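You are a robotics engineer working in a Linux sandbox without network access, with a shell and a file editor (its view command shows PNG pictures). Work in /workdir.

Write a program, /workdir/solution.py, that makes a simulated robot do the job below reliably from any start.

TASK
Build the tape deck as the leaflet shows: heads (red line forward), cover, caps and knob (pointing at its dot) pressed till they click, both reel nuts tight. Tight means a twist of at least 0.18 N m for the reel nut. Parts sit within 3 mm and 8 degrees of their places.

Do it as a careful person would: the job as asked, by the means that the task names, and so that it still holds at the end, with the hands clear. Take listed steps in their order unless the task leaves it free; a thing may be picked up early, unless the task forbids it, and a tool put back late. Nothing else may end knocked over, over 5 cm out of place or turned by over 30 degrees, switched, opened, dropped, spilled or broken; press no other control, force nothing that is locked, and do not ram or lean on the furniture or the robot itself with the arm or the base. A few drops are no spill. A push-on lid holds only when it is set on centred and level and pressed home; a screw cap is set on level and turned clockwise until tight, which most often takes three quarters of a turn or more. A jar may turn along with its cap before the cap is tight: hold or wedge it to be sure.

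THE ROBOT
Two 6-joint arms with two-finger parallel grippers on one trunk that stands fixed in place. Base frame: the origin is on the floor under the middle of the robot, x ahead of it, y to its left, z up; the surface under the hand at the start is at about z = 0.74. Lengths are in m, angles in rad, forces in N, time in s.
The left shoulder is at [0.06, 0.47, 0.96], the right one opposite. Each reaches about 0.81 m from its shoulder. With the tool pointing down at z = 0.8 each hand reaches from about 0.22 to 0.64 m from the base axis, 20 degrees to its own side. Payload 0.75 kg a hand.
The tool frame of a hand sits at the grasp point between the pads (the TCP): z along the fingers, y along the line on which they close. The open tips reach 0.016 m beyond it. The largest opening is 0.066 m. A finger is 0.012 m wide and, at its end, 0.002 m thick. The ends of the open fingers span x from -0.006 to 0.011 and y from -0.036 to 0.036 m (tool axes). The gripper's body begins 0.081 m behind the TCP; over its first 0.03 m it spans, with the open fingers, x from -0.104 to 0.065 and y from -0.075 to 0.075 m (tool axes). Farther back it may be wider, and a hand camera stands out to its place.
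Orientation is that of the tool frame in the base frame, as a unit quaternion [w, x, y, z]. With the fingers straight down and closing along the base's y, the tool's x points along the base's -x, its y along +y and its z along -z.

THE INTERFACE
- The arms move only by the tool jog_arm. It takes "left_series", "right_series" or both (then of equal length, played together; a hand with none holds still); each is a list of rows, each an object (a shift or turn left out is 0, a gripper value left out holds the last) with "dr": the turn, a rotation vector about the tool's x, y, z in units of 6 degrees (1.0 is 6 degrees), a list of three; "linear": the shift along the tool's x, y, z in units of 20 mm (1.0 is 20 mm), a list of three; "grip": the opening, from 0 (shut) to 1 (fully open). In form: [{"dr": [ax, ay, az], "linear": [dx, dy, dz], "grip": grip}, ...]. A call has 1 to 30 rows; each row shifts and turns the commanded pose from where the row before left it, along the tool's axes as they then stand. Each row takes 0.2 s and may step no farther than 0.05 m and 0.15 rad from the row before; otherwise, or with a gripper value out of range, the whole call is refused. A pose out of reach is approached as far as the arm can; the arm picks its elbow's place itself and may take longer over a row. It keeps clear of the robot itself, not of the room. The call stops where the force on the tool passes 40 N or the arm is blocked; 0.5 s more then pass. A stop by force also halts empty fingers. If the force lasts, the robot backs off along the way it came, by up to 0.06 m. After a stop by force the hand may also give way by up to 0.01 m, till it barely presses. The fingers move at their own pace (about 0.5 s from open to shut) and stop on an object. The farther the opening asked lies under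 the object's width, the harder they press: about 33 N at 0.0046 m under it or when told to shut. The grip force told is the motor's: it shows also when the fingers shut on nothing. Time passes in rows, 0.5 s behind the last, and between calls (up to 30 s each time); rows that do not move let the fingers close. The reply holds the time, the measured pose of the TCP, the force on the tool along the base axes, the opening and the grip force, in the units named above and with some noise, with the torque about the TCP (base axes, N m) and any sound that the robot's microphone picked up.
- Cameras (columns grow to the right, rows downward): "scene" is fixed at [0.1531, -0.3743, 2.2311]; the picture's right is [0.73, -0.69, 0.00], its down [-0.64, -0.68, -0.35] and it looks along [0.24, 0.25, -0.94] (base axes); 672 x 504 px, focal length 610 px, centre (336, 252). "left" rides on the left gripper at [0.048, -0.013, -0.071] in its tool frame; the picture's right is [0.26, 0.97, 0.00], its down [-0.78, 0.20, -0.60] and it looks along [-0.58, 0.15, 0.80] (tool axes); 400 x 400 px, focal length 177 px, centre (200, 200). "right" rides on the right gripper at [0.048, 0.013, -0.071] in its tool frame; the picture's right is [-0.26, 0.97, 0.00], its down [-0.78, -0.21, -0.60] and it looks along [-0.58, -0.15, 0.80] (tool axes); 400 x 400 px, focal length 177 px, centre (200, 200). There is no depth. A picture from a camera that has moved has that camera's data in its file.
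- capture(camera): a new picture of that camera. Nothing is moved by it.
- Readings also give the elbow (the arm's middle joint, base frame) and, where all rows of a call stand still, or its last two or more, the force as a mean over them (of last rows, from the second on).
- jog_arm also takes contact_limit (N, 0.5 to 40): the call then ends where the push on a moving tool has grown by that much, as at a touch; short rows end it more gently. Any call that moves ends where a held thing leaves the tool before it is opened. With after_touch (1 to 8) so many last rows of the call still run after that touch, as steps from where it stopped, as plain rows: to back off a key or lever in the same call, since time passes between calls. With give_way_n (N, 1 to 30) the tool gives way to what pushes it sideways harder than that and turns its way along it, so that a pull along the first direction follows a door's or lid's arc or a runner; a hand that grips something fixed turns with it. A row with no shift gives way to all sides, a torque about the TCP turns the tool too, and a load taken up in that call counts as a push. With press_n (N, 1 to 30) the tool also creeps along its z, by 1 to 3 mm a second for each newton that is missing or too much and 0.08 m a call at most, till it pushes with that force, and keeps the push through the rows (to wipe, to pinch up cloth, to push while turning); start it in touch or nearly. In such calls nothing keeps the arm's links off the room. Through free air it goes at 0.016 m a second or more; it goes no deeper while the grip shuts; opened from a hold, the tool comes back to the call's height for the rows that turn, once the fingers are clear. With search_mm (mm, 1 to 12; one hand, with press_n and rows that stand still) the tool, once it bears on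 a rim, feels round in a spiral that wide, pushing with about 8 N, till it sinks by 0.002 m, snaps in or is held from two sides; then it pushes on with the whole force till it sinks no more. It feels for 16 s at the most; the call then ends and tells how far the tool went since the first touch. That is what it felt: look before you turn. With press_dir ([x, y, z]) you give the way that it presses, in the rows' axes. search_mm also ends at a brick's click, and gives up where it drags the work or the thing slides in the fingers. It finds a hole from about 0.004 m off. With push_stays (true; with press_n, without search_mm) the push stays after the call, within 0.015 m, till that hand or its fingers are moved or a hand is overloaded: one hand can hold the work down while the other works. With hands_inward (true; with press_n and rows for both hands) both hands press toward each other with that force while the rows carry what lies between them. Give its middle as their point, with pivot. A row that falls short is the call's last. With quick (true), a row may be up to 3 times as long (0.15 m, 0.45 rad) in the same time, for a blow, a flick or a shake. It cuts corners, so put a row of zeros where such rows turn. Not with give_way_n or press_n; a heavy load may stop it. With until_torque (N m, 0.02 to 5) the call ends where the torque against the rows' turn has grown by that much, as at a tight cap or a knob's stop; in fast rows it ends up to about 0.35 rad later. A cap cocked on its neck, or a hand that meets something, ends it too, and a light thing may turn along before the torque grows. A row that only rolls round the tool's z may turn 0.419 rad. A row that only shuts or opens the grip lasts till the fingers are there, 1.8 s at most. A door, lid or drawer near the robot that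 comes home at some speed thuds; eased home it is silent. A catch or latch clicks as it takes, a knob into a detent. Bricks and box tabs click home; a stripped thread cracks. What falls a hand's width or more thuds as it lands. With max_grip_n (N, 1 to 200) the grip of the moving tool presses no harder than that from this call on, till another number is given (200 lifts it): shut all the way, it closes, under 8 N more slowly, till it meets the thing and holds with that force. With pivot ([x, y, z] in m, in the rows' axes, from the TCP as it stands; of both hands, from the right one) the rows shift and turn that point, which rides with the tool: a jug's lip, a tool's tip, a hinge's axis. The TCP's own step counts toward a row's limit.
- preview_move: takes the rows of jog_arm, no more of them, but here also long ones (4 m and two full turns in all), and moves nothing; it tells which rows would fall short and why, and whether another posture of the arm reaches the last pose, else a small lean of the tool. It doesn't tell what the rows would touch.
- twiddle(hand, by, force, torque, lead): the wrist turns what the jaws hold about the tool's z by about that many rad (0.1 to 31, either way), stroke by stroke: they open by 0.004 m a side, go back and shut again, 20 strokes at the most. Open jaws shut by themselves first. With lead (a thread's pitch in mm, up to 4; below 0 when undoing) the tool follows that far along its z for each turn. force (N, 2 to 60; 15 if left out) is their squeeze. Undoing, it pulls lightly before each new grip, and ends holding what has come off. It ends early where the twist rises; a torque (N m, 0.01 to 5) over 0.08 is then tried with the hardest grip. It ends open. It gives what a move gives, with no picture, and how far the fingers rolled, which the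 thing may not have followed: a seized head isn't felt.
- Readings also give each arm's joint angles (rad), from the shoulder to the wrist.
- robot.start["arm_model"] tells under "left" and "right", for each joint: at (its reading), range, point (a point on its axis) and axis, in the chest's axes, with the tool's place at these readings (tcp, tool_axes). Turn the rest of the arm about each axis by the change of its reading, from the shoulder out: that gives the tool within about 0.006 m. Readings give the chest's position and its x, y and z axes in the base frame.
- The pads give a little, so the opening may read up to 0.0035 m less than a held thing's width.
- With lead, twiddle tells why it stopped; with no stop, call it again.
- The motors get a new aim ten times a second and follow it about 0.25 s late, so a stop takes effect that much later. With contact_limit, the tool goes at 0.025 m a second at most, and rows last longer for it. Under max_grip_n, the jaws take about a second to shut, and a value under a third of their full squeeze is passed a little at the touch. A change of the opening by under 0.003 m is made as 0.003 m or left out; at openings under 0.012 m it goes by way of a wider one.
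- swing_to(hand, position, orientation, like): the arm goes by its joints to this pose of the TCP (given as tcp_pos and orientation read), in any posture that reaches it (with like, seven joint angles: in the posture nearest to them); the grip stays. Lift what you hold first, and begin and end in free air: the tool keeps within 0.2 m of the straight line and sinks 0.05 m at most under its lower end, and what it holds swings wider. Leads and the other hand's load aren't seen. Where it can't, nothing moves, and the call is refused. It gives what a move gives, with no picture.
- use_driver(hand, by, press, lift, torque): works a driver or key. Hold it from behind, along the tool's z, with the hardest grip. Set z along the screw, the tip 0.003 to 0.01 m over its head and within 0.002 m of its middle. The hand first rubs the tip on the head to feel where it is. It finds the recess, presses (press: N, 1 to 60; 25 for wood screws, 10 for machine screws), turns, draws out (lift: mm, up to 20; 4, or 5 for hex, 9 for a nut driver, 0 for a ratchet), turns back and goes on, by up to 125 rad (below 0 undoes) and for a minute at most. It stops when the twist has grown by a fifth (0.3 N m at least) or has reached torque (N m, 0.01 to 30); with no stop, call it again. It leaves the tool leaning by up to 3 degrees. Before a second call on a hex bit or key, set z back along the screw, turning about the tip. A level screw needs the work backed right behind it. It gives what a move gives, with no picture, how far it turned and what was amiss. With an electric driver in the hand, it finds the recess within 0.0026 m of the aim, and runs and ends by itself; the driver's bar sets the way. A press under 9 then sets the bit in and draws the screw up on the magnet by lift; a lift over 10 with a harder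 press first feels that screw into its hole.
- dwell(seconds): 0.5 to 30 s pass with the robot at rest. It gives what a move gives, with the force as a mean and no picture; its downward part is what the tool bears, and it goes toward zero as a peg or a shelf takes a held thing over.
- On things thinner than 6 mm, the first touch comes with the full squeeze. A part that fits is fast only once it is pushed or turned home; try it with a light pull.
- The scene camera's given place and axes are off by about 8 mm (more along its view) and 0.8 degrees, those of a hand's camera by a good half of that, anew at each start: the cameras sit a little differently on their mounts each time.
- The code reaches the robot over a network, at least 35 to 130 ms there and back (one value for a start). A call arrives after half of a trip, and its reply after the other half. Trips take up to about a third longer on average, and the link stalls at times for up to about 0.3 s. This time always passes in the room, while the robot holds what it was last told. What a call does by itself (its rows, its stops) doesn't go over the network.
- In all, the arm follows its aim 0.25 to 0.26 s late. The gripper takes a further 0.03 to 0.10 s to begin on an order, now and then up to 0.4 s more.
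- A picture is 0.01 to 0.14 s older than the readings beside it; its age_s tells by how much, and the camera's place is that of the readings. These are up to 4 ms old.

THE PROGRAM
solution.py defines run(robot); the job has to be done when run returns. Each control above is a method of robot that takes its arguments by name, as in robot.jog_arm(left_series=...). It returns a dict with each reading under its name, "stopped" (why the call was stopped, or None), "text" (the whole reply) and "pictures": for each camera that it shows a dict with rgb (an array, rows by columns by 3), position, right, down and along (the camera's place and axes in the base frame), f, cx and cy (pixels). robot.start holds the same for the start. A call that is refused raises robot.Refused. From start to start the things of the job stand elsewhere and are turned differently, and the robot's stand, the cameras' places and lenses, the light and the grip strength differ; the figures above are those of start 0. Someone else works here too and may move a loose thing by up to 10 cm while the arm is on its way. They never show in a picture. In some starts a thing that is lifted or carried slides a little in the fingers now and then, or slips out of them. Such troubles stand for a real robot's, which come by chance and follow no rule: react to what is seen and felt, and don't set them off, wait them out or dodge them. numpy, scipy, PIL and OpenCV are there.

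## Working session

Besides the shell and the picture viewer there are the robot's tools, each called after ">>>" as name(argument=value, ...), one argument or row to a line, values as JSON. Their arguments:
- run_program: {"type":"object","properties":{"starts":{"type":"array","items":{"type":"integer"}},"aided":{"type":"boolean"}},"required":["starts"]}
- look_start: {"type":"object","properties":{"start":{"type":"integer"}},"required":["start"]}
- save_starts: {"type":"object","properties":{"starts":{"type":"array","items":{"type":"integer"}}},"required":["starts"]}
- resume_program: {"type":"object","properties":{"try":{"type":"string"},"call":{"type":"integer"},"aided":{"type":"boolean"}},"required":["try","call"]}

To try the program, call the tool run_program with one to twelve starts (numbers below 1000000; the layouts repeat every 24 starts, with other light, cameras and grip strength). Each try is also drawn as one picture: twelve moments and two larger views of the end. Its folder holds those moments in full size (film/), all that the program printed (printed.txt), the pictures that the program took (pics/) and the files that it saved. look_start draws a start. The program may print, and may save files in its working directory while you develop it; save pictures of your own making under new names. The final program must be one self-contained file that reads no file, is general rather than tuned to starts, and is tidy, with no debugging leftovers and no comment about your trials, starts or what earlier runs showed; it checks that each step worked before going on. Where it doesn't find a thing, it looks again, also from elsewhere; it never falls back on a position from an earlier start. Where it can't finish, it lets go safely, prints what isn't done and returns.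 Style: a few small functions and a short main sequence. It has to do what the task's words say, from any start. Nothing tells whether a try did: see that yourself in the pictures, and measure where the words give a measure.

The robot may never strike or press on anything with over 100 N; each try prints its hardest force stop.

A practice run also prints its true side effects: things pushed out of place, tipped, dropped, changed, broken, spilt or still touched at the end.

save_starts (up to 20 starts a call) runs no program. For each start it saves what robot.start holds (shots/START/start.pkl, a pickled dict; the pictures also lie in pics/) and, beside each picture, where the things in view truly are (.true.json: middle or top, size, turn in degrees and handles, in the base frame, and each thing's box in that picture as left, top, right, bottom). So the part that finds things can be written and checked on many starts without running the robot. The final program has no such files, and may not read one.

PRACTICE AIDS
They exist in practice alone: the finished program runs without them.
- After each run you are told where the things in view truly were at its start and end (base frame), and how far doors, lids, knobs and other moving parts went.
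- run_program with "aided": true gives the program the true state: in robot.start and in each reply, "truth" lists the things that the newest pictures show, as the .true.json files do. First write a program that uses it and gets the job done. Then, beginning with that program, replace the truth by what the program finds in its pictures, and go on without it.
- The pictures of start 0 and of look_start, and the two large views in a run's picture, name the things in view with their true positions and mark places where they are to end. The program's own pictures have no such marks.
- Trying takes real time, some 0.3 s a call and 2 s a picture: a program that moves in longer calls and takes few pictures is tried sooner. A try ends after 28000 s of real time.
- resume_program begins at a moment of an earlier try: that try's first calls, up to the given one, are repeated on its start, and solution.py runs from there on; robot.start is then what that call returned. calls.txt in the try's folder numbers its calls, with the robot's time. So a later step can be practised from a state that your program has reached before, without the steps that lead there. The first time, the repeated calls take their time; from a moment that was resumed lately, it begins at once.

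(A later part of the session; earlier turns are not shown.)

```bash
cd /workdir && ls && wc -l src/*.py dev/*.py && cat build.sh && cat src/a_base.py src/b_room.py
```

```text
__pycache__
build.sh
dev
pics
runs
shots
solution.py
src
start0
   103 src/a_base.py
    86 src/b_room.py
   179 src/c_arm.py
   156 src/d_calib.py
   129 src/e_kinds.py
   130 src/f_vision.py
   198 src/g_scene.py
   168 src/h_plan.py
    20 src/i_steps.py
   142 src/j_job.py
    31 dev/ba0.py
    16 dev/ba1.py
    12 dev/ba2.py
    26 dev/ba3.py
    35 dev/ba4.py
    39 dev/ba5.py
    22 dev/decks.py
    34 dev/exp1.py
    39 dev/exp2.py
    22 dev/exp3.py
     9 dev/exp4.py
    77 dev/exp5.py
    12 dev/exp6.py
    16 dev/geo.py
    14 dev/gripview.py
    45 dev/hooks.py
    74 dev/k2.py
    42 dev/kinfit.py
   113 dev/kit.py
    76 dev/o.py
    17 dev/off.py
    14 dev/t_fail.py
    18 dev/t_plan.py
    20 dev/t_survey.py
    80 dev/vis0.py
  2214 total
#!/bin/sh
# build.sh [dev files...] : solution.py from src/, with optional dev files appended
cd /workdir; cat src/*.py "$@" > solution.py; python3 -m py_compile solution.py && wc -l solution.py
"""Builds the tape deck with two arms, guided by their hand cameras.

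All places are kept in the deck's frame: origin in the middle of its top plate, x to the back, y to the left, z up.
"""
import cv2
import numpy as np
from numpy.linalg import inv, norm
from scipy.spatial.transform import Rotation

cv2.setNumThreads(1)
MM, DEG = 1e-3, np.pi / 180
EX, EY, EZ = np.eye(3)


class Trouble(Exception):
    """A step did not work out."""


# ---------------------------------------------------------------- poses

def frame(R=np.eye(3), p=(0, 0, 0)):
    """Pose matrix (or a stack of them) from rotation and position."""
    R, p = np.asarray(R), np.asarray(p)
    M = np.zeros(np.broadcast_shapes(R.shape[:-2], p.shape[:-1]) + (4, 4))
    M[..., :3, :3], M[..., :3, 3], M[..., 3, 3] = R, p, 1
    return M


def turn(axis, angle):
    """Pose (or a stack of them) turned about a unit axis."""
    K, a = np.cross(np.eye(3), axis), np.asarray(angle, float)[..., None, None]
    return frame(np.eye(3) + np.sin(a) * K + (1 - np.cos(a)) * (K @ K))


def shift(x=0., y=0., z=0.):
    return frame(p=np.stack(np.broadcast_arrays(x, y, z), -1))


def twist(x):
    """Pose from a shift and a rotation vector."""
    return frame(cv2.Rodrigues(np.array(x[3:6], float))[0], x[:3])


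def untwist(M):
    return np.r_[M[:3, 3], Rotation.from_matrix(M[:3, :3]).as_rotvec()]


def place(M, points):
    return np.asarray(points) @ np.swapaxes(M[..., :3, :3], -1, -2) + (M[..., None, :3, 3] if M.ndim > 2 else M[:3, 3])


def unit(v):
    return v / (norm(v, axis=-1, keepdims=True) + 1e-12)


def angle_between(a, b):
    return np.arccos(np.clip((unit(a) * unit(b)).sum(-1), -1, 1))


def grid(*axes):
    """All combinations of the axes' values, one flat array for each axis."""
    return [g.ravel() for g in np.meshgrid(*axes, indexing='ij')]


def slopes(function, x, step=1e-5):
    """Value and Jacobian of a vector function."""
    y = function(x)
    return y, np.stack([(function(x + d) - y) / step for d in np.eye(len(x)) * step], -1)


# ---------------------------------------------------------------- kinematics (shoulder frame, right arm's signs)

ELBOW, FOREARM, HAND = np.array([.0595, 0, .3]), .3, .2
LOW = np.array([-1.6, -1.7, .25, -2.97, -1.65, -2.97])
HIGH = np.array([1.6, 1.17, 3.0, 2.97, 1.65, 2.97])


def links(q):
    """Poses of elbow and tool."""
    q = np.moveaxis(q, -1, 0)
    elbow = turn(EZ, q[0]) @ turn(EY, q[1]) @ frame(p=ELBOW)
    wrist = elbow @ turn(EY, q[2]) @ shift(z=FOREARM)
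    return elbow, wrist @ turn(EZ, q[3]) @ turn(EY, q[4]) @ turn(EZ, q[5]) @ shift(z=HAND)


def forward(q):
    return links(q)[1]


def inverse(M):
    """Joint angles for both wrist postures, shape (..., 2, 6); NaN where out of reach."""
    w = M[..., :3, 3] - HAND * M[..., :3, 2]
    upper, bend = norm(ELBOW), np.arctan2(ELBOW[0], ELBOW[2])
    cos = ((w * w).sum(-1) - upper ** 2 - FOREARM ** 2) / (2 * upper * FOREARM)
    e = np.arccos(np.where(abs(cos) <= 1, cos, np.nan))
    q1, q3 = np.arctan2(w[..., 1], w[..., 0]), e + bend
    q2 = (np.arctan2(norm(w[..., :2], axis=-1), w[..., 2]) - bend
          - np.arctan2(FOREARM * np.sin(e), upper + FOREARM * np.cos(e)))
    W = turn(EY, -q2 - q3) @ turn(EZ, -q1) @ M
    return np.stack([np.stack([q1, q2, q3, np.arctan2(s * W[..., 1, 2], s * W[..., 0, 2]),
                               s * np.arccos(np.clip(W[..., 2, 2], -1, 1)),
                               np.arctan2(s * W[..., 2, 1], -s * W[..., 2, 0])], -1) for s in (1, -1)], -2)


# ---------------------------------------------------------------- the deck, the gripper and room to move

PLATE = np.array([134.6, 161.7]) * MM
TABLE = -74.5 * MM
GUIDE_POSTS, PINCH_POST, CAPSTAN = [(-40, 138), (-40, -138)], (-92, -94), (-69, -94)
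SPINDLES, KNOB_SHAFT, SOCKETS = [(58, 80), (58, -80)], (-103, 124.5), [(-68, 49), (-68, 12), (-68, -25)]
OPEN, TIP, TIP_MIDDLE = 66 * MM, 15.5 * MM, 3 * MM


def box_points(xs, ys, zs, step=1000):
    """Points on the faces of a box given in mm."""
    axes = [np.linspace(a, b, int(np.ceil((b - a) / s)) + 1) for (a, b), s in zip((xs, ys, zs), np.broadcast_to(step, 3))]
    P = np.stack(grid(*axes), -1)
    return P[((P == P.min(0)) | (P == P.max(0))).any(1)] * MM


def finger_points(width):
    """Points on both fingers at an opening, shape (2, n, 3)."""
    z = np.array([15.5, 12, 8, 3, -3, -10, -18, -27, -37, -50, -64])
    back = np.minimum(15.5 - z, 67)
    low, high, inner, outer = -2 - .38 * back, 8 + .3 * back, .08 * back, 2 + .39 * back
    P = np.concatenate([np.c_[low + a * (high - low), width / 2 / MM + y, z] for a in (0, .3, .7, 1) for y in (inner, outer)])
    return np.stack([P, P * [1, -1, 1]]) * MM


BODY = np.concatenate([box_points((-18, 18), (-75, 75), (-100, -76), (18, 14, 24)),
                       box_points((40, 65), (-28, 28), (-100, -80), (13, 14, 20)),
                       box_points((-35, 25), (-25, 25), (-220, -110), (60, 25, 28)),
                       place(shift(-.106, 0, -.099) @ turn(EY, 25 * DEG), box_points((0, 66), (-25, 25), (-25, 0), (17, 13, 25)))])
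HULL = np.r_[BODY[::3], finger_points(OPEN)[:, [0, 10, 77, 87]].reshape(-1, 3)]


def clear_of_self(tools):
    """Whether the gripper keeps off the arm's own column and platform, for tool poses in the shoulder's frame."""
    P = place(tools, HULL)
    column = norm(np.maximum(P, [-9, -9, -.03]) + [0, 0, .03], axis=-1)
    platform = norm(np.maximum(P[..., ::2] - [.11, -.13], 0), axis=-1)
    return ((column > .11) & (platform > .02)).all(-1)


class Room:
    """Height maps of all that the gripper must keep off."""
    CELL, HALF = 1.5 * MM, np.array([.6, .85])

    def __init__(self, solids, roofs=()):
        """Solids are point sets, taken as their outlines from above at their greatest height; roofs have room below."""
        self.roofs, heights = roofs, np.full(np.int32(2 * self.HALF / self.CELL), TABLE, np.float32)
        for points in sorted(solids, key=lambda P: P[:, 2].max()):
            outline = cv2.convexHull(np.int32(((points[:, :2] + self.HALF) / self.CELL)[:, ::-1] * 16 - 8))
            cv2.fillConvexPoly(heights, outline, float(points[:, 2].max()), cv2.LINE_8, 4)
        self.maps = {k: cv2.dilate(heights, np.ones((2 * k + 1,) * 2)) for k in (0, 1, 2, 6)}

    def above(self, points, margin):
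        """Height of points over what lies within a margin of so many cells."""
        i = np.int32(np.clip((points[..., :2] + self.HALF) / self.CELL, 0, np.array(self.maps[0].shape) - 1))
        free = points[..., 2] - self.maps[margin][i[..., 0], i[..., 1]]
        for middle, radius, half in self.roofs:
            under = ((points[..., :2] - middle[:2]) ** 2).sum(-1) < (radius + margin * self.CELL) ** 2
            free = np.where(under, np.minimum(free, abs(points[..., 2] - middle[2]) - half), free)
        return free

    def fingers(self, tools, width, margin=1):
        return self.above(place(tools, finger_points(width).reshape(-1, 3)), margin).min(-1)

    def body(self, tools, margin=2):
        return self.above(place(tools, BODY), margin).min(-1)

    def clearance(self, tools, width, load=None):
        """Least height of the gripper (and of the points it carries) over things, for each tool pose."""
        free = np.minimum(self.fingers(tools, width), self.body(tools))
        return free if load is None else np.minimum(free, self.above(place(tools, load), 1).min(-1))


def block(xs, ys, top):
    return box_points(xs, ys, (top - 1, top))


def disc(x, y, radius, top):
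    a = np.arange(16) * np.pi / 8
    return np.c_[x + radius * np.cos(a), y + radius * np.sin(a), np.full(16, top)] * MM


DECK = ([block((-135, 135), (-170, 170), 0), block((-88, -48), (-46, 70), 10), disc(*CAPSTAN, 4, 25),
         disc(*KNOB_SHAFT, 3, 12)] + [disc(*p, 3, 33) for p in GUIDE_POSTS + [PINCH_POST]]
        + [disc(*p, 4, 37) for p in SPINDLES])
```

```bash
cd /workdir && cat src/c_arm.py src/d_calib.py
```

```text
# ---------------------------------------------------------------- an arm with its camera

PLAY = np.array([4, 9, 4, 2.5, 2.5, 2]) * MM        # how far each joint trails its aim by friction, rad
SLACK = np.array([15, 32, 15, 12, 12, 10]) * MM     # a step back that surely reverses each joint
SAG = np.array([0, 8.5, 0, 0, 0, 0]) * MM
TRAVEL_COST = np.array([1, 1, 1, .5, .5, .35])


def rows_between(A, B):
    """Rows of jog_arm that lead from pose A to pose B."""
    x = untwist(inv(A) @ B)
    n = int(max(norm(x[:3]) / .047, norm(x[3:]) / .145)) + 1
    return [{'linear': (twist(-x * i / n)[:3, :3] @ x[:3] / n / .02).tolist(), 'dr': (x[3:] / n / (6 * DEG)).tolist()}
            for i in range(n)]


class Arm:
    """Moves one arm. Its calibration holds base pose (6), joint offsets (6) and camera mounting (6)."""

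    def __init__(self, robot, name):
        self.robot, self.name, self.side = robot, name, 1 if name == 'right' else -1
        self.signs = np.array([self.side, 1, 1, self.side, 1, self.side])
        self.shoulder = np.array([.06, -.47 * self.side, .96])
        self.lag, self.opening, self.load = np.zeros(6), OPEN, None
        self.read(robot.start)
        picture = robot.start['pictures'][name]
        axes = Rotation.from_matrix(np.array([picture[k] for k in ('right', 'down', 'along')]).T).as_matrix()
        self.nominal_mount = inv(forward(self.q)) @ frame(axes, picture['position'] - self.shoulder)
        self.guess_deck(np.array([.49, -.11, .812]))

    def guess_deck(self, middle):
        """Starts the calibration afresh, with the deck about there in the robot's frame."""
        self.cal = np.r_[self.shoulder - middle, np.zeros(15)]
        self.doubt = np.diag(np.r_[.05, .05, .01, .003, .003, .05, 1e-4, [.05] * 5, [.005] * 3, [.008] * 3] ** 2)

    def read(self, reply):
        """Takes in a reply; the finely read places of tool and elbow sharpen the coarse joint angles."""
        self.reply, get = reply, lambda key: np.array(reply[f'{self.name}_{key}'])
        tool = frame(Rotation.from_quat(np.roll(get('orientation'), -1)).as_matrix(), get('tcp_pos') - self.shoulder)
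        coarse = np.delete(get('joint angles'), 2) * self.signs

        def misfit(q):
            elbow, M = links(q)
            return np.r_[untwist(inv(tool) @ M) * [8, 8, 8, .7, .7, .7], q - coarse,
                         8 * (elbow[:3, 3] + self.shoulder - get('elbow'))]
        error, J = slopes(misfit, coarse)
        self.q = coarse - np.linalg.lstsq(J, error, rcond=None)[0]
        self.width = float(get('gripper_width'))
        return reply

    def tool(self, q=None, cal=None):
        """True tool pose at the joint readings q."""
        q, cal = self.q if q is None else q, self.cal if cal is None else cal
        return twist(cal[:6]) @ forward(q + cal[6:12])

    def mount(self, cal=None):
        return self.nominal_mount @ twist((self.cal if cal is None else cal)[12:])

    def solve(self, tools):
        """Joint readings, shape (..., 2, 6), that put the tool there; NaN beyond reach or limits."""
        q = inverse(inv(twist(self.cal[:6])) @ tools) - self.cal[6:12]
        q[~((q > LOW) & (q < HIGH)).all(-1)] = np.nan
        near = np.isfinite(q[..., 0]) & (tools[..., None, 0, 3] < self.cal[0] + .36)
        q[near] = np.where(clear_of_self(forward(q[near]))[:, None], q[near], np.nan)
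        return q

    def nearest(self, tool, q=None):
        """The joint readings for a tool pose that lie next to q."""
        q = self.q if q is None else q
        options = inverse(inv(twist(self.cal[:6])) @ tool) - self.cal[6:12]
        options = q + (options - q + np.pi) % (2 * np.pi) - np.pi
        best = options[np.argmin(np.nan_to_num(abs(options - q).sum(1), nan=99))]
        if not ((best > LOW - .07) & (best < HIGH + .05)).all():
            raise Trouble('a pose is out of reach')
        return best

    def jog(self, rows, **options):
        for i in range(0, len(rows), 30):
            self.read(self.robot.jog_arm(**{self.name + '_series': rows[i:i + 30]}, **options))
            if self.reply['stopped']:
                break
        return self.reply

    def follow(self, path, **options):
        """Leads the joints through a path, aiming ahead of it by their friction."""
        rows, last, aim = [], self.q, forward(self.q + self.lag - SAG)
        for q in path:
            self.lag = np.clip(self.lag + 12 * np.sign(q - last) * np.maximum(abs(q - last) - 1e-3, 0), -PLAY, PLAY)
            last, before, aim = q, aim, forward(q + self.lag - SAG)
            rows += rows_between(before, aim)
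        return self.jog(rows + [{}], **options)

    def line(self, goal, step=.02, **options):
        """Moves the tool straight to a pose."""
        start, path = self.tool(), [self.q]
        x = untwist(inv(start) @ goal)
        n = int(max(norm(x[:3]) / step, norm(x[3:]) / .12)) + 1
        for i in range(1, n + 1):
            path.append(self.nearest(start @ twist(x * i / n), path[-1]))
        return self.follow(path[1:], **options)

    def rise(self, height, **options):
        return self.line(shift(z=height) @ self.tool(), **options)

    def settle(self, goal, tolerance=.8 * MM, tries=7, point=(0, 0, TIP)):
        """Brings a point of the tool to where the goal pose has it, every joint's play taken up for going down."""
        target = self.nearest(goal)
        sinking = self.nearest(shift(z=-2 * MM) @ goal) - target
        way = np.where(sinking > 0, 1, -1)
        for attempt in range(tries):
            miss = place(goal, point) - place(self.tool(), point)
            if attempt and norm(miss * [1, 1, .5]) < tolerance:
                return True
            share = 1 if attempt == 0 or norm(miss) > 3 * MM else .6
            before = self.q + self.lag - SAG
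            self.lag = way * PLAY
            aim = self.q + share * (target - self.q) + self.lag - SAG
            poses = forward(np.array([before] + [aim - way * SLACK * k for k in (1, 1, .3, 0)]))
            self.jog([row for A, B in zip(poses, poses[1:]) for row in rows_between(A, B)] + [{}])
        return False

    def press(self, force, rows=2, **options):
        """Pushes straight down with a force; returns whether something clicked."""
        down = -self.tool()[2, :3]
        return 'snap' in self.jog([{}] * rows, press_n=force, press_dir=down.tolist(), **options)['text']

    def route(self, goal, room):
        """A joint path to the goal, arched as much as it takes to clear the room."""
        t = np.linspace(0, 1, 60)[:, None]
        for arch in (0, .06, .12, .2, .3, .45, .6, .8):
            path = self.q + t * (goal - self.q) - arch * np.minimum(1, 5 * np.minimum(t, 1 - t)) * np.eye(6)[1]
            free = room.clearance(self.tool(path), self.opening, self.load)
            if (free > np.minimum(.03, np.minimum(free[0] + t[:, 0] * .15, free[-1] + (1 - t[:, 0]) * .15) - .004)).all():
                break
        else:
            raise Trouble('no free way')
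        tools = forward(path)
        size = np.max([norm(np.diff(tools[:, :3, 3], axis=0), axis=1) / .04, abs(np.diff(path, axis=0)).max(1) / .2,
                       norm(np.diff(tools[:, :3, :3], axis=0), axis=(1, 2)) / .19], 0)
        gone = np.r_[0, np.cumsum(size + 1e-9)]
        marks = np.linspace(0, gone[-1], int(gone[-1]) + 2)[1:]
        return np.stack([np.interp(marks, gone, joint) for joint in path.T], 1)

    def travel(self, goal, room):
        for attempt in range(4):
            self.follow(self.route(goal, room))
            if abs(self.q - goal).max() < .08:
                return
        raise Trouble(f'the {self.name} arm does not get where it should')

    def park(self, room):
        goal = np.r_[-.25 * self.side, -.75, 1.9, self.q[3:]]
        if abs(self.q - goal).max() > .1:
            self.travel(goal, room)

    def grip(self, width, **options):
        self.opening = min(width, OPEN)
        return self.jog([{'grip': self.opening / OPEN}], **options)

    def aim_camera(self, target, distance, room, direction=-EZ, heading=None):
        """Joint readings that show the target above the fingertips, seen as nearly along direction as may be."""
        azimuth, slant, roll, extra = grid(np.arange(16) * np.pi / 8, np.arange(0, 61, 10) * DEG, np.arange(18) * np.pi / 9, [0, .04, .1])
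        rays = turn(EZ, azimuth) @ turn(EY, np.pi - slant) @ turn(EZ, roll)
        tools = frame(p=target) @ rays @ shift(z=-distance - extra) @ turn(EX, -.25) @ inv(self.mount())
        q = self.solve(tools)
        cost = (6 * angle_between(rays[:, :3, 2], direction) + 30 * extra)[:, None] + .5 * abs(q - self.q) @ TRAVEL_COST
        if heading is not None:
            cost += 3 * angle_between(-rays[:, :3, 1], np.array([np.cos(heading), np.sin(heading), 0]))[:, None]
        order = np.argsort(cost.ravel())[:np.isfinite(cost).sum()]
        for batch in np.array_split(order, 12):
            free = batch[room.clearance(tools[batch // 2], self.opening) > .025]
            if len(free):
                return q.reshape(-1, 6)[free[0]]
        raise Trouble('no view of that place')

    def snap(self):
        return Picture(self, self.robot.capture(camera=self.name)['pictures'][self.name])


# ---------------------------------------------------------------- pictures and calibration

def sample(image, uv):
    """Bilinear look-up; zero outside the picture."""
    flat = np.float32(uv).reshape(-1, uv.shape[-2], 2)
    values = cv2.remap(image, flat, None, cv2.INTER_LINEAR)
    return values.reshape(uv.shape[:-1] + image.shape[2:])


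class Picture:
    """A hand camera's picture, with the arm's state when it was taken."""

    def __init__(self, arm, data):
        self.arm, self.q, self.width = arm, arm.q.copy(), arm.width
        self.rgb, self.focal = np.float32(data['rgb']), data['f']
        self.centre, self.layers = np.array([data['cx'], data['cy']]) - .5, {}
        self.update()

    def update(self):
        """Takes the camera's pose from the arm's calibration, and marks what the fingers leave in view."""
        self.camera = self.arm.tool(self.q) @ self.arm.mount()
        self.view = inv(self.camera)
        self.free = np.ones(self.rgb.shape[:2], np.float32)
        for finger in finger_points(self.width):
            uv = self.pixels(place(inv(self.arm.mount()), finger))
            cv2.fillConvexPoly(self.free, cv2.convexHull(np.int32(np.clip(uv, -3000, 3000))), 0)
        self.free = cv2.erode(self.free, np.ones((5, 5)), borderValue=0)

    def pixels(self, points):
        return points[..., :2] / np.maximum(points[..., 2:], .004) * self.focal + self.centre

    def project(self, points):
        return self.pixels(place(self.view, points))

    def ground(self, uv, z):
        """The point at height z that a pixel shows."""
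        ray = self.camera[:3, :3] @ np.r_[(np.asarray(uv) - self.centre) / self.focal, 1]
        return self.camera[:3, 3] + ray * (z - self.camera[2, 3]) / ray[2]


def strokes(corners, count):
    """Points along the given line pieces, with a second point a little further along each."""
    t = np.linspace(.03, .97, count)[:, None]
    return (np.concatenate([a + t * (b - a) for a, b in corners]),
            np.concatenate([a + t * (b - a) + MM * unit(b - a) for a, b in corners]))


PLATE_CORNERS = np.array([[1, 1, 0], [1, -1, 0], [-1, -1, 0], [-1, 1, 0]]) * np.r_[PLATE, 0]
PLATE_EDGES = strokes(np.stack([PLATE_CORNERS, np.roll(PLATE_CORNERS, -1, 0)], 1), 50)
FINGER_LINES = np.array([[(-13.5, 36.5, -15), (-3.5, 33.7, 12.5)], [(-.5, 33.2, 15.8), (6.5, 33, 15.2)],
                         [(6.8, 38.7, 15.5), (10, 45.3, 0)]]) * MM
FINGER_EDGES = strokes([*FINGER_LINES[:, ::-1], *(FINGER_LINES * [1, -1, 1])], 8)


def find_steps(picture, image, free, view, edges, reach):
    """Where the image steps from bright to dark across the projected edges (dark lies left of their way)."""
    points = place(view, edges[0])
    uv = picture.pixels(points)
    along = unit(picture.pixels(place(view, edges[1])) - uv)
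    normal = along[:, ::-1] * [1, -1]
    s = np.arange(-reach - 2, reach + 2.01, .5)
    probes = uv[:, None] + s[:, None] * normal[:, None]
    profile = np.mean([sample(image, probes + k * along[:, None]) for k in (-1, 0, 1)], 0)
    seen = sample(free, probes) > .99
    step = (profile[:, :-4] - profile[:, 4:]) * seen[:, :-4] * seen[:, 4:]
    strong = step * (profile[:, :-4] > 1.4 * profile[:, 4:]) * np.exp(-.5 * (s[2:-2] / reach) ** 2)
    best = np.clip(strong.argmax(1), 2, step.shape[1] - 3)
    peak = np.take_along_axis(step, best[:, None] + np.arange(-2, 3), 1)
    weight = np.maximum(peak - .5 * peak.max(1, keepdims=True), 1e-9)
    offset = s[best + 2] + .5 * weight @ np.arange(-2, 3) / weight.sum(1)
    seen = seen[:, len(s) // 2 - 4] & seen[:, len(s) // 2 + 4] & (points[:, 2] > .02)
    return seen & (peak[:, 2] > 25) & (strong.max(1) > 10), uv + offset[:, None] * normal, normal, seen


def edge_evidence(picture, image, free, view_of, edges, cal, reach):
    """Normal equations that a picture's edges give for the calibration, and the share of edges that fit."""
    view = view_of(cal)
    good, found, normal, seen = find_steps(picture, image, free, view, edges, reach)
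    error, J = slopes(lambda x: ((picture.pixels(place(twist(x) @ view, edges[0][good])) - found[good])
                                 * normal[good]).sum(1), np.zeros(6))
    scale = max(.5, reach / 4)
    weight = 1 / (scale ** 2 + error ** 2)
    H, g = J.T @ (J * weight[:, None]), J.T @ (weight * error)
    wobble = inv(np.eye(6) + H * np.repeat([.15 * MM, .001], 3) ** 2)
    K = slopes(lambda c: untwist(view_of(c) @ inv(view)), cal)[1]
    return K.T @ wobble @ H @ K, K.T @ wobble @ g, (abs(error) < 1).sum() / max(seen.sum(), 20)


def calibrate(arm, pictures, prior, reaches, with_fingers=False):
    """Fits the arm's calibration to the plate's edges (and the fingers'); returns how well the worst picture fits."""
    mean, information = prior[0], inv(prior[1])
    sources = [(p, p.rgb.min(2), p.free, lambda c, p=p: inv(arm.tool(p.q, c) @ arm.mount(c)), PLATE_EDGES) for p in pictures]
    if with_fingers:
        brightest = np.max([p.rgb.mean(2) for p in pictures], 0)
        sources.append((pictures[0], brightest, np.ones_like(brightest), lambda c: inv(arm.mount(c)), FINGER_EDGES))
    for reach in reaches:
        H, g, fits = zip(*[edge_evidence(*source, arm.cal, reach) for source in sources])
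        arm.doubt = inv(information + sum(H))
        arm.cal = arm.cal - arm.doubt @ (sum(g) + information @ (arm.cal - mean))
    for p in pictures:
        p.update()
    return min(fits)


def spot_deck(picture):
    """Shift of the white plate with its dark head block from where the calibration has it."""
    cell = 5 * MM
    x, y = np.meshgrid(np.arange(-90, 91) * cell, np.arange(-110, 111) * cell, indexing='ij')
    uv = picture.project(np.stack([x, y, 0 * x], -1))
    blue, seen = sample(picture.rgb.min(2), uv), sample(picture.free, uv)
    white = (np.clip(blue / np.percentile(blue[seen > .5], 95), .3, .7) - .5) * seen
    x, y = x[55:-55, 70:-70], y[55:-55, 70:-70]
    pattern = np.where((abs(x) < PLATE[0]) & (abs(y) < PLATE[1]), 1., -1.5)
    pattern[(abs(x + .068) < .02) & (abs(y - .012) < .058)] = -3
    score = cv2.filter2D(np.float32(white), -1, np.float32(pattern), borderType=cv2.BORDER_CONSTANT)
    return np.r_[(np.unravel_index(score.argmax(), score.shape) - np.array([90, 110])) * cell, 0]


def find_deck(arm, room):
    """Finds the deck from high above; returns the picture and the calibration that was assumed before."""
    for side, ahead in ((0, 0), (0, -.08), (.12, 0), (-.12, 0), (0, .08)):
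        middle = arm.shoulder - arm.cal[:3]
        arm.travel(arm.aim_camera(np.array([ahead, side, 0]), .42, room), room)
        picture = arm.snap()
        arm.guess_deck(middle + spot_deck(picture))
        prior = arm.cal, arm.doubt
        if calibrate(arm, [picture], prior, (20, 16, 12, 8, 5, 3, 3)) > .6:
            return picture, prior
        arm.guess_deck(middle)
    raise Trouble('the deck is not to be seen')


def plate_colour(pictures):
    """The white plate's colour relative to its green: the cast of light and camera."""
    points = np.stack(grid(np.linspace(0, .12, 8), np.linspace(-.14, .14, 12), [0]), -1)
    colours = np.concatenate([sample(p.rgb, p.project(points))[sample(p.free, p.project(points)) > .9] for p in pictures])
    return np.median(colours / (colours[:, 1:2] + 1), 0)


def learn_arm(arm, room):
    """Looks at the deck with the wrist in many postures, to learn the arm's errors and where the deck is."""
    first, prior = find_deck(arm, room)
    pictures = [first]
    outward = np.arctan2(*-arm.cal[1::-1])
    for heading, distance, x in ((2.6, .34, 0), (1.7, .3, -.04), (.8, .26, 0), (0, .3, 0), (-.8, .26, -.04), (-1.7, .3, 0), (-2.6, .24, -.04)):
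        target = np.array([x, -.04 * arm.side, 0])
        arm.travel(arm.aim_camera(target, distance, room, heading=outward + heading * arm.side), room)
        pictures.append(arm.snap())
        calibrate(arm, pictures[-1:], (arm.cal, arm.doubt), (20, 12, 6))
        calibrate(arm, pictures, prior, (6, 4, 3))
    if calibrate(arm, pictures, prior, (12, 8, 5, 3, 2, 2), with_fingers=True) < .5:
        raise Trouble(f'the {arm.name} camera does not agree with its arm')
    arm.white = plate_colour(pictures)
    return pictures
```

```bash
cd /workdir && cat src/e_kinds.py src/f_vision.py
```

```text
# ---------------------------------------------------------------- what the parts look like (sizes in mm)

def circle(radius, count=20):
    a = np.arange(count) * 2 * np.pi / count
    return np.c_[np.cos(a), np.sin(a), 0 * a] * radius


def rows(*columns):
    """Table whose columns are points, directions or numbers, repeated where only one is given."""
    columns = [np.atleast_2d(np.asarray(c, np.float32)) for c in columns]
    count = max(len(c) for c in columns)
    return np.hstack([np.broadcast_to(c, (count, c.shape[1])) for c in columns])


class Shape:
    """Edges (point, piece, the two faces' normals, worth inside the outline) and painted spots (point, normal, area)."""

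    def __init__(self, size, paint, is_round):
        self.size, self.paint, self.is_round = np.array(size) * MM, paint, is_round
        self.edges, self.spots = np.zeros((0, 13), np.float32), {}
        half = np.array(size) / 2
        self.scale = np.sqrt(size[0] * size[1]) * MM
        if is_round:
            self.hull = np.r_[circle(half[0], 12) + half[2] * EZ, circle(half[0], 12) - half[2] * EZ] * MM
        else:
            self.hull = box_points(*np.c_[-half, half])

    def edge(self, points, pieces, one, other, worth=1.):
        self.edges = np.r_[self.edges, rows(points * MM, pieces * MM, one, other, worth)]
        return self

    def spot(self, paint, points, normal, area, neutral=.5):
        """Adds spots that count for a pose where the paint shows more than neutral, else against it."""
        points = np.atleast_2d(points)
        new = rows(points * MM, normal, area * MM ** 2 / len(points), neutral)
        self.spots[paint] = np.r_[self.spots.get(paint, new[:0]), new]
        return self

    def ring(self, radius, z, normal, other, worth=1., count=20):
        around = circle(1, count)
        return self.edge(around * radius + z * EZ, np.cross(EZ, around) * radius * 2 * np.pi / count, normal, other, worth)

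    def band(self, paint, inner, outer, z, normal, worth=1., neutral=.5, count=10):
        radii = np.sqrt(inner ** 2 + (outer ** 2 - inner ** 2) * np.array([.2, .65]))
        points = np.r_[circle(radii[0], count), place(turn(EZ, np.pi / count), circle(radii[1], count))] + z * EZ
        return self.spot(paint, points, normal, worth * np.pi * (outer ** 2 - inner ** 2), neutral)


def cylinder(diameter, height, paint, holes=(0, 0), hub=0, sides=1.):
    """A round part with holes of these diameters in top and bottom; sides tells how well its flank shows the paint."""
    shape, r, around = Shape((diameter, diameter, height), paint, True), diameter / 2, circle(1)
    for up, hole in zip((EZ, -EZ), holes):
        z = up[2] * height / 2
        shape.ring(r, z, up, around, .7).band(paint, max(hole, hub) / 2 + .5, r, z, up)
        if hole:
            shape.ring(hole / 2, z, up, up, count=10).band('hole', 0, hole * .4, z, up, 3, .3, 2)
        if hub:
            shape.ring(hub / 2, z, up, up, count=10).band('brass', hole / 2 + 1, hub / 2, z, up, 2, count=5)
        before, after = (place(turn(EZ, a), around) for a in (-np.pi / 20, np.pi / 20))
        shape.edge(around * r + z / 2 * EZ, EZ * height / 2, before, after, 0)
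        shape.spot(paint, around[::2] * r + z / 2 * EZ, around[::2], sides * np.pi * r * height)
    return shape


def cuboid(size, paint, bevel=0., sides=1., count=5):
    shape, half = Shape(size, paint, False), np.array(size) / 2
    t = (np.arange(count)[:, None] + .5) / count * 2 - 1
    for a, b, c in (np.roll(np.eye(3), k, 0) for k in range(3)):
        for i, j in ((1, 1), (1, -1), (-1, 1), (-1, -1)):
            shape.edge((i * a + j * b + t * c) * (half - .3 * bevel), 2 * c * half / count, i * a, j * b, .5)
        u, v = np.array(grid([-.65, 0, .65], [-.65, 0, .65]))[..., None]
        for i in (1, -1):
            shape.spot(paint, (u * a + v * b + i * c) * half, i * c, sides * 4 * (a @ half) * (b @ half))
    return shape


def painted_line(shape, paint, start, end, normal, worth):
    """A thin line that stands out from what is beside it."""
    points = np.linspace(start, end, 6)
    beside = 3.5 * unit(np.cross(normal, np.subtract(end, start)))
    shape.spot(paint, points, normal, worth, .15)
    return shape.spot(paint, np.r_[points + beside, points - beside], normal, -worth, 0)


def head(paint, sides=1.):
    shape = cuboid((22, 20, 20), paint, 2, sides)
    painted_line(shape, 'red', (-10, 0, 10), (-2, 0, 10), EZ, 200)
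    painted_line(shape, 'red', (-11, 0, -7), (-11, 0, 9), -EX, 300)
    plug = cuboid((8, 12, 8), 'green').spots['green']
    shape.spot('green', plug[:, :3] / MM - 14 * EZ, plug[:, 3:6], 1000, 0)
    shape.hull = np.r_[shape.hull, box_points((-4, 4), (-6, 6), (-18, -17))]
    return shape


def knob():
    shape = painted_line(cylinder(25, 17, 'black', (0, 5)), 'white', (2, 0, 8.5), (12, 0, 8.5), EZ, 300)
    return painted_line(shape, 'white', (12.5, 0, -1), (12.5, 0, 8), EX, 100)


def cover():
    """A box that is open below and at the front."""
    shape = cuboid((48, 124.5, 35), 'teal', count=8)
    front = shape.edges[:, 0] < -23 * MM
    shape.edges[front & (shape.edges[:, 2] < -17 * MM), :3] += [0, 0, 31.5 * MM]
    spots = shape.spots['teal']
    spots[spots[:, 3] < -.5, 6:] *= [-.5, 1]
    return shape


def reel(paint):
    shape = Shape((127, 127, 12), paint, True)
    for up in (EZ, -EZ):
        z = 6 * up[2]
        shape.ring(63.7, z, up, circle(1, 40), count=40).ring(3.4, z, up, up, count=10)
        shape.band(paint, 53, 63, z, up, 2, count=20).band(paint, 6, 18, z, up, 2)
    return shape


SHAPES = {
    'full reel': reel('steel'), 'empty reel': reel('blue'), 'cover': cover(),
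    'reel table': cylinder(49.3, 16, 'black', (8, 8)), 'reel nut': cylinder(28, 18, 'red', (0, 8)),
    'cap': cylinder(15.6, 13, 'green', (0, 5)), 'guide roller': cylinder(26.6, 14, 'steel', (5.4, 5.4), sides=.3),
    'pinch roller': cylinder(31.4, 14, 'black', (4.6, 4.6), 15.3), 'spacer': cylinder(16.3, 10, 'brass', (4.6, 4.6), sides=.2),
    'knob': knob(),
    'erase head': head('black'), 'record head': head('brass', .5), 'play head': head('steel'),
    'left tray': cuboid((119, 189, 12), 'pine', count=8), 'right tray': cuboid((119, 209, 12), 'pine', count=8),
    'leaflet': cuboid((297, 420, 1), 'steel', count=12), 'stand': cylinder(72, 36, 'pine')}


# ---------------------------------------------------------------- finding a shape's pose in pictures

BLURS = (3.2, 1.5, 0)
RANDOM = np.random.default_rng(0)


def ramp(x, zero, one):
    return np.clip((x - zero) / (one - zero), 0, 1)


def paint_map(picture, name):
    """How much each pixel looks like a paint, from 0 to 1."""
    r, g, b = np.moveaxis(picture.rgb / np.float32(picture.arm.white), -1, 0)
    red, blue = np.log((r + 12) / (g + 12)), np.log((b + 12) / (g + 12))
    purple, warm = red + blue, (red - blue) / 2
    return {'red': lambda: ramp(purple, .12, .45) * ramp(red, .1, .3) * ramp(r, 10, 40),
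            'green': lambda: ramp(red, .1, -.1) * ramp(blue, -.04, -.16) * ramp(purple, -.15, -.35),
            'blue': lambda: ramp(warm, -.05, -.25) * ramp(blue, .1, .25),
            'teal': lambda: ramp(red, -.03, -.15) * ramp(abs(blue - .02), .25, .12) * ramp(purple, 0, -.1),
            'brass': lambda: np.maximum(ramp(purple, -.1, -.3) * ramp(red, -.2, -.08), .6 * ramp(g, 215, 240)),
            'pine': lambda: ramp(purple, -.02, -.12) * ramp(warm, .04, .14) * ramp(g, 50, 90),
            'steel': lambda: ramp(abs(warm), .2, .1) * ramp(abs(purple - .03), .2, .1) * ramp(g, 25, 85),
            'white': lambda: ramp(abs(warm), .3, .15) * ramp(g / (cv2.GaussianBlur(g, (0, 0), 3) + 5), 1, 1.4),
            'black': lambda: ramp(abs(warm) + g / 1000, .28, .17) * ramp(abs(purple - .04), .3, .15) * ramp(g, 170, 80),
            'hole': lambda: ramp(g / (cv2.GaussianBlur(g, (0, 0), 3) + 5), .9, .4)}[name]()


def edge_map(rgb):
    """Direction (as a doubled angle) and sharpness of colour edges, near 1 on any clear edge."""
    r, g, b = np.moveaxis(cv2.GaussianBlur(rgb, (0, 0), .6), -1, 0)
    level = cv2.GaussianBlur(r + g + b, (0, 0), 2.5) + 60
    shares = np.stack([r - g, b - g], -1) / (r + g + b + 40)[..., None]
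    slope = [cv2.Scharr(np.dstack([r + g + b, shares]), -1, *d, scale=1 / 32) for d in ((1, 0), (0, 1))]
    dx, dy = (np.dstack([s[..., 0] / level, 6 * s[..., 1:]]) for s in slope)
    doubled = np.dstack([(dy * dy - dx * dx).sum(2), -2 * (dx * dy).sum(2)])
    size = np.sqrt(np.hypot(doubled[..., 0], doubled[..., 1])) + 1e-6
    return doubled / (size * (cv2.dilate(size, np.ones((3, 3))) + .07))[..., None]


def layer(picture, name, level):
    """A picture's map of edges or of one paint at a level of blur, in thousandths."""
    if (name, level) not in picture.layers:
        if BLURS[level]:
            gain = 1 + .45 * BLURS[level] if name == 'edges' else 1
            made = gain * cv2.GaussianBlur(np.float32(layer(picture, name, 2)), (0, 0), BLURS[level] * (1 if name == 'edges' else .6))
        elif name == 'edges':
            made = 1000 * edge_map(picture.rgb) * picture.free[..., None]
        else:
            made = 1000 * paint_map(picture, name) * picture.free
        picture.layers[name, level] = np.int16(made)
    return picture.layers[name, level]


def look_up(image, u, v):
    return cv2.remap(image, u, v, cv2.INTER_LINEAR)


def agreement(shape, poses, picture, level):
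    """How well each pose of the shape explains the picture: about 1 where all fits, 0 where nothing is seen."""
    M = np.float32(picture.view @ poses)
    R, t = M[:, :3, :3], M[:, :3, 3:]
    eye = -(t * R).sum(1)
    focal, (cx, cy) = np.float32(picture.focal), np.float32(picture.centre)
    size = np.float32(shape.scale * focal / max(np.median(t[:, 2]), .03))

    def project(points):
        x, y, z = np.moveaxis((R.reshape(-1, 3) @ points.T).reshape(len(R), 3, -1) + t, 1, 0)
        zoom = focal / np.maximum(z, .01)
        return x * zoom, y * zoom, zoom

    def facing(points, normals):
        return eye @ normals.T - (points * normals).sum(1)

    E = shape.edges
    u, v, zoom = project(E[:, :3])
    du, dv, dz = np.moveaxis((R.reshape(-1, 3) @ E[:, 3:6].T).reshape(len(R), 3, -1), 1, 0)
    du, dv = du - u * dz / focal, dv - v * dz / focal
    length = np.sqrt(du * du + dv * dv) + np.float32(1e-9)
    one, other = facing(E[:, :3], E[:, 6:9]) > 0, facing(E[:, :3], E[:, 9:12]) > 0
    found = look_up(layer(picture, 'edges', level), u + cx, v + cy)
    fits = (found[..., 0] * (du * du - dv * dv) + found[..., 1] * (2 * du * dv)) / (1000 * length)
    fits -= np.float32(.15) * length * look_up(picture.free, u + cx, v + cy)
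    score = (fits * zoom * ((one ^ other) + (one & other) * E[:, 12])).sum(1) / (3.5 * size)
    middle = t[:, :2, 0] * focal / t[:, 2]
    across = np.sign((u - middle[:, :1]) * dv - (v - middle[:, 1:]) * du) * (.06 * size + 1) / length
    inside, outside = (look_up(layer(picture, shape.paint, level), u + cx + k * dv, v + cy - k * du) for k in (-across, across))
    seen = look_up(picture.free, u + cx + across * dv, v + cy - across * du)
    score += ((inside - outside) * seen * length * zoom * (one ^ other)).sum(1) / (9000 * size)
    for paint, S in shape.spots.items():
        u, v, zoom = project(S[:, :3])
        area = np.maximum(facing(S[:, :3], S[:, 3:6]), 0) * zoom * zoom * zoom * (S[:, 6] / focal)
        shown = look_up(layer(picture, paint, level), u + cx, v + cy) / np.float32(1000) - S[:, 7]
        score += (shown * area * look_up(picture.free, u + cx, v + cy)).sum(1) / size ** 2 * (.4 if paint == shape.paint else 1)
    return score


def jitter(poses, noise):
    """Poses shifted and turned about their own origins, along the axes of the frame they are given in."""
    moved = poses.copy()
    moved[:, :3, :3] = Rotation.from_rotvec(noise[:, 3:]).as_matrix() @ poses[:, :3, :3]
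    moved[:, :3, 3] += noise[:, :3]
    return moved


def surprise(poses, expected, shifts, angle):
    """What it costs poses to differ from the expected one, given the usual shifts along the axes and the usual turn."""
    moved = (poses[:, :3, 3] - expected[:3, 3]) / shifts
    turned = norm(poses[:, :3, :3] - expected[:3, :3], axis=(1, 2)) / (2 ** .5 * angle)
    return .05 * (np.log1p(moved ** 2).sum(1) + np.log1p(turned ** 2))


def search(shape, pictures, starts, spread, count=600, rounds=9, cost=lambda poses: 0):
    """Best pose and its agreement, sought around the starts; spread gives the doubt in shift and turn."""
    spread = np.array(spread, float)
    pixel = np.mean([norm(p.camera[:3, 3] - starts[0, :3, 3]) / p.focal for p in pictures])
    one_pixel = np.repeat([pixel, pixel / (.6 * shape.scale)], 3)
    poses = starts[np.arange(count) % len(starts)]
    poses, kept = jitter(poses, RANDOM.normal(size=(count, 6)) * spread), poses[:0]
    few = max(count // 4, 60)
    for step in np.geomspace(max(2.5, .03 * shape.scale / pixel), .12, rounds):
        level = 0 if step > 2 else 1 if step > .8 else 2
        poses = np.r_[kept, poses]
        score = np.mean([agreement(shape, poses, p, level) for p in pictures], 0)
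        order = np.argsort(cost(poses) - score)
        kept = poses[order[:max(3, int(few * min(step, 2.5) / 12))]]
        noise = RANDOM.normal(size=(few, 6)) * np.minimum(.6 * step * one_pixel, .5 * spread)
        poses = jitter(kept[np.arange(few) % len(kept)], noise)
    return kept[0], score[order[0]]
```

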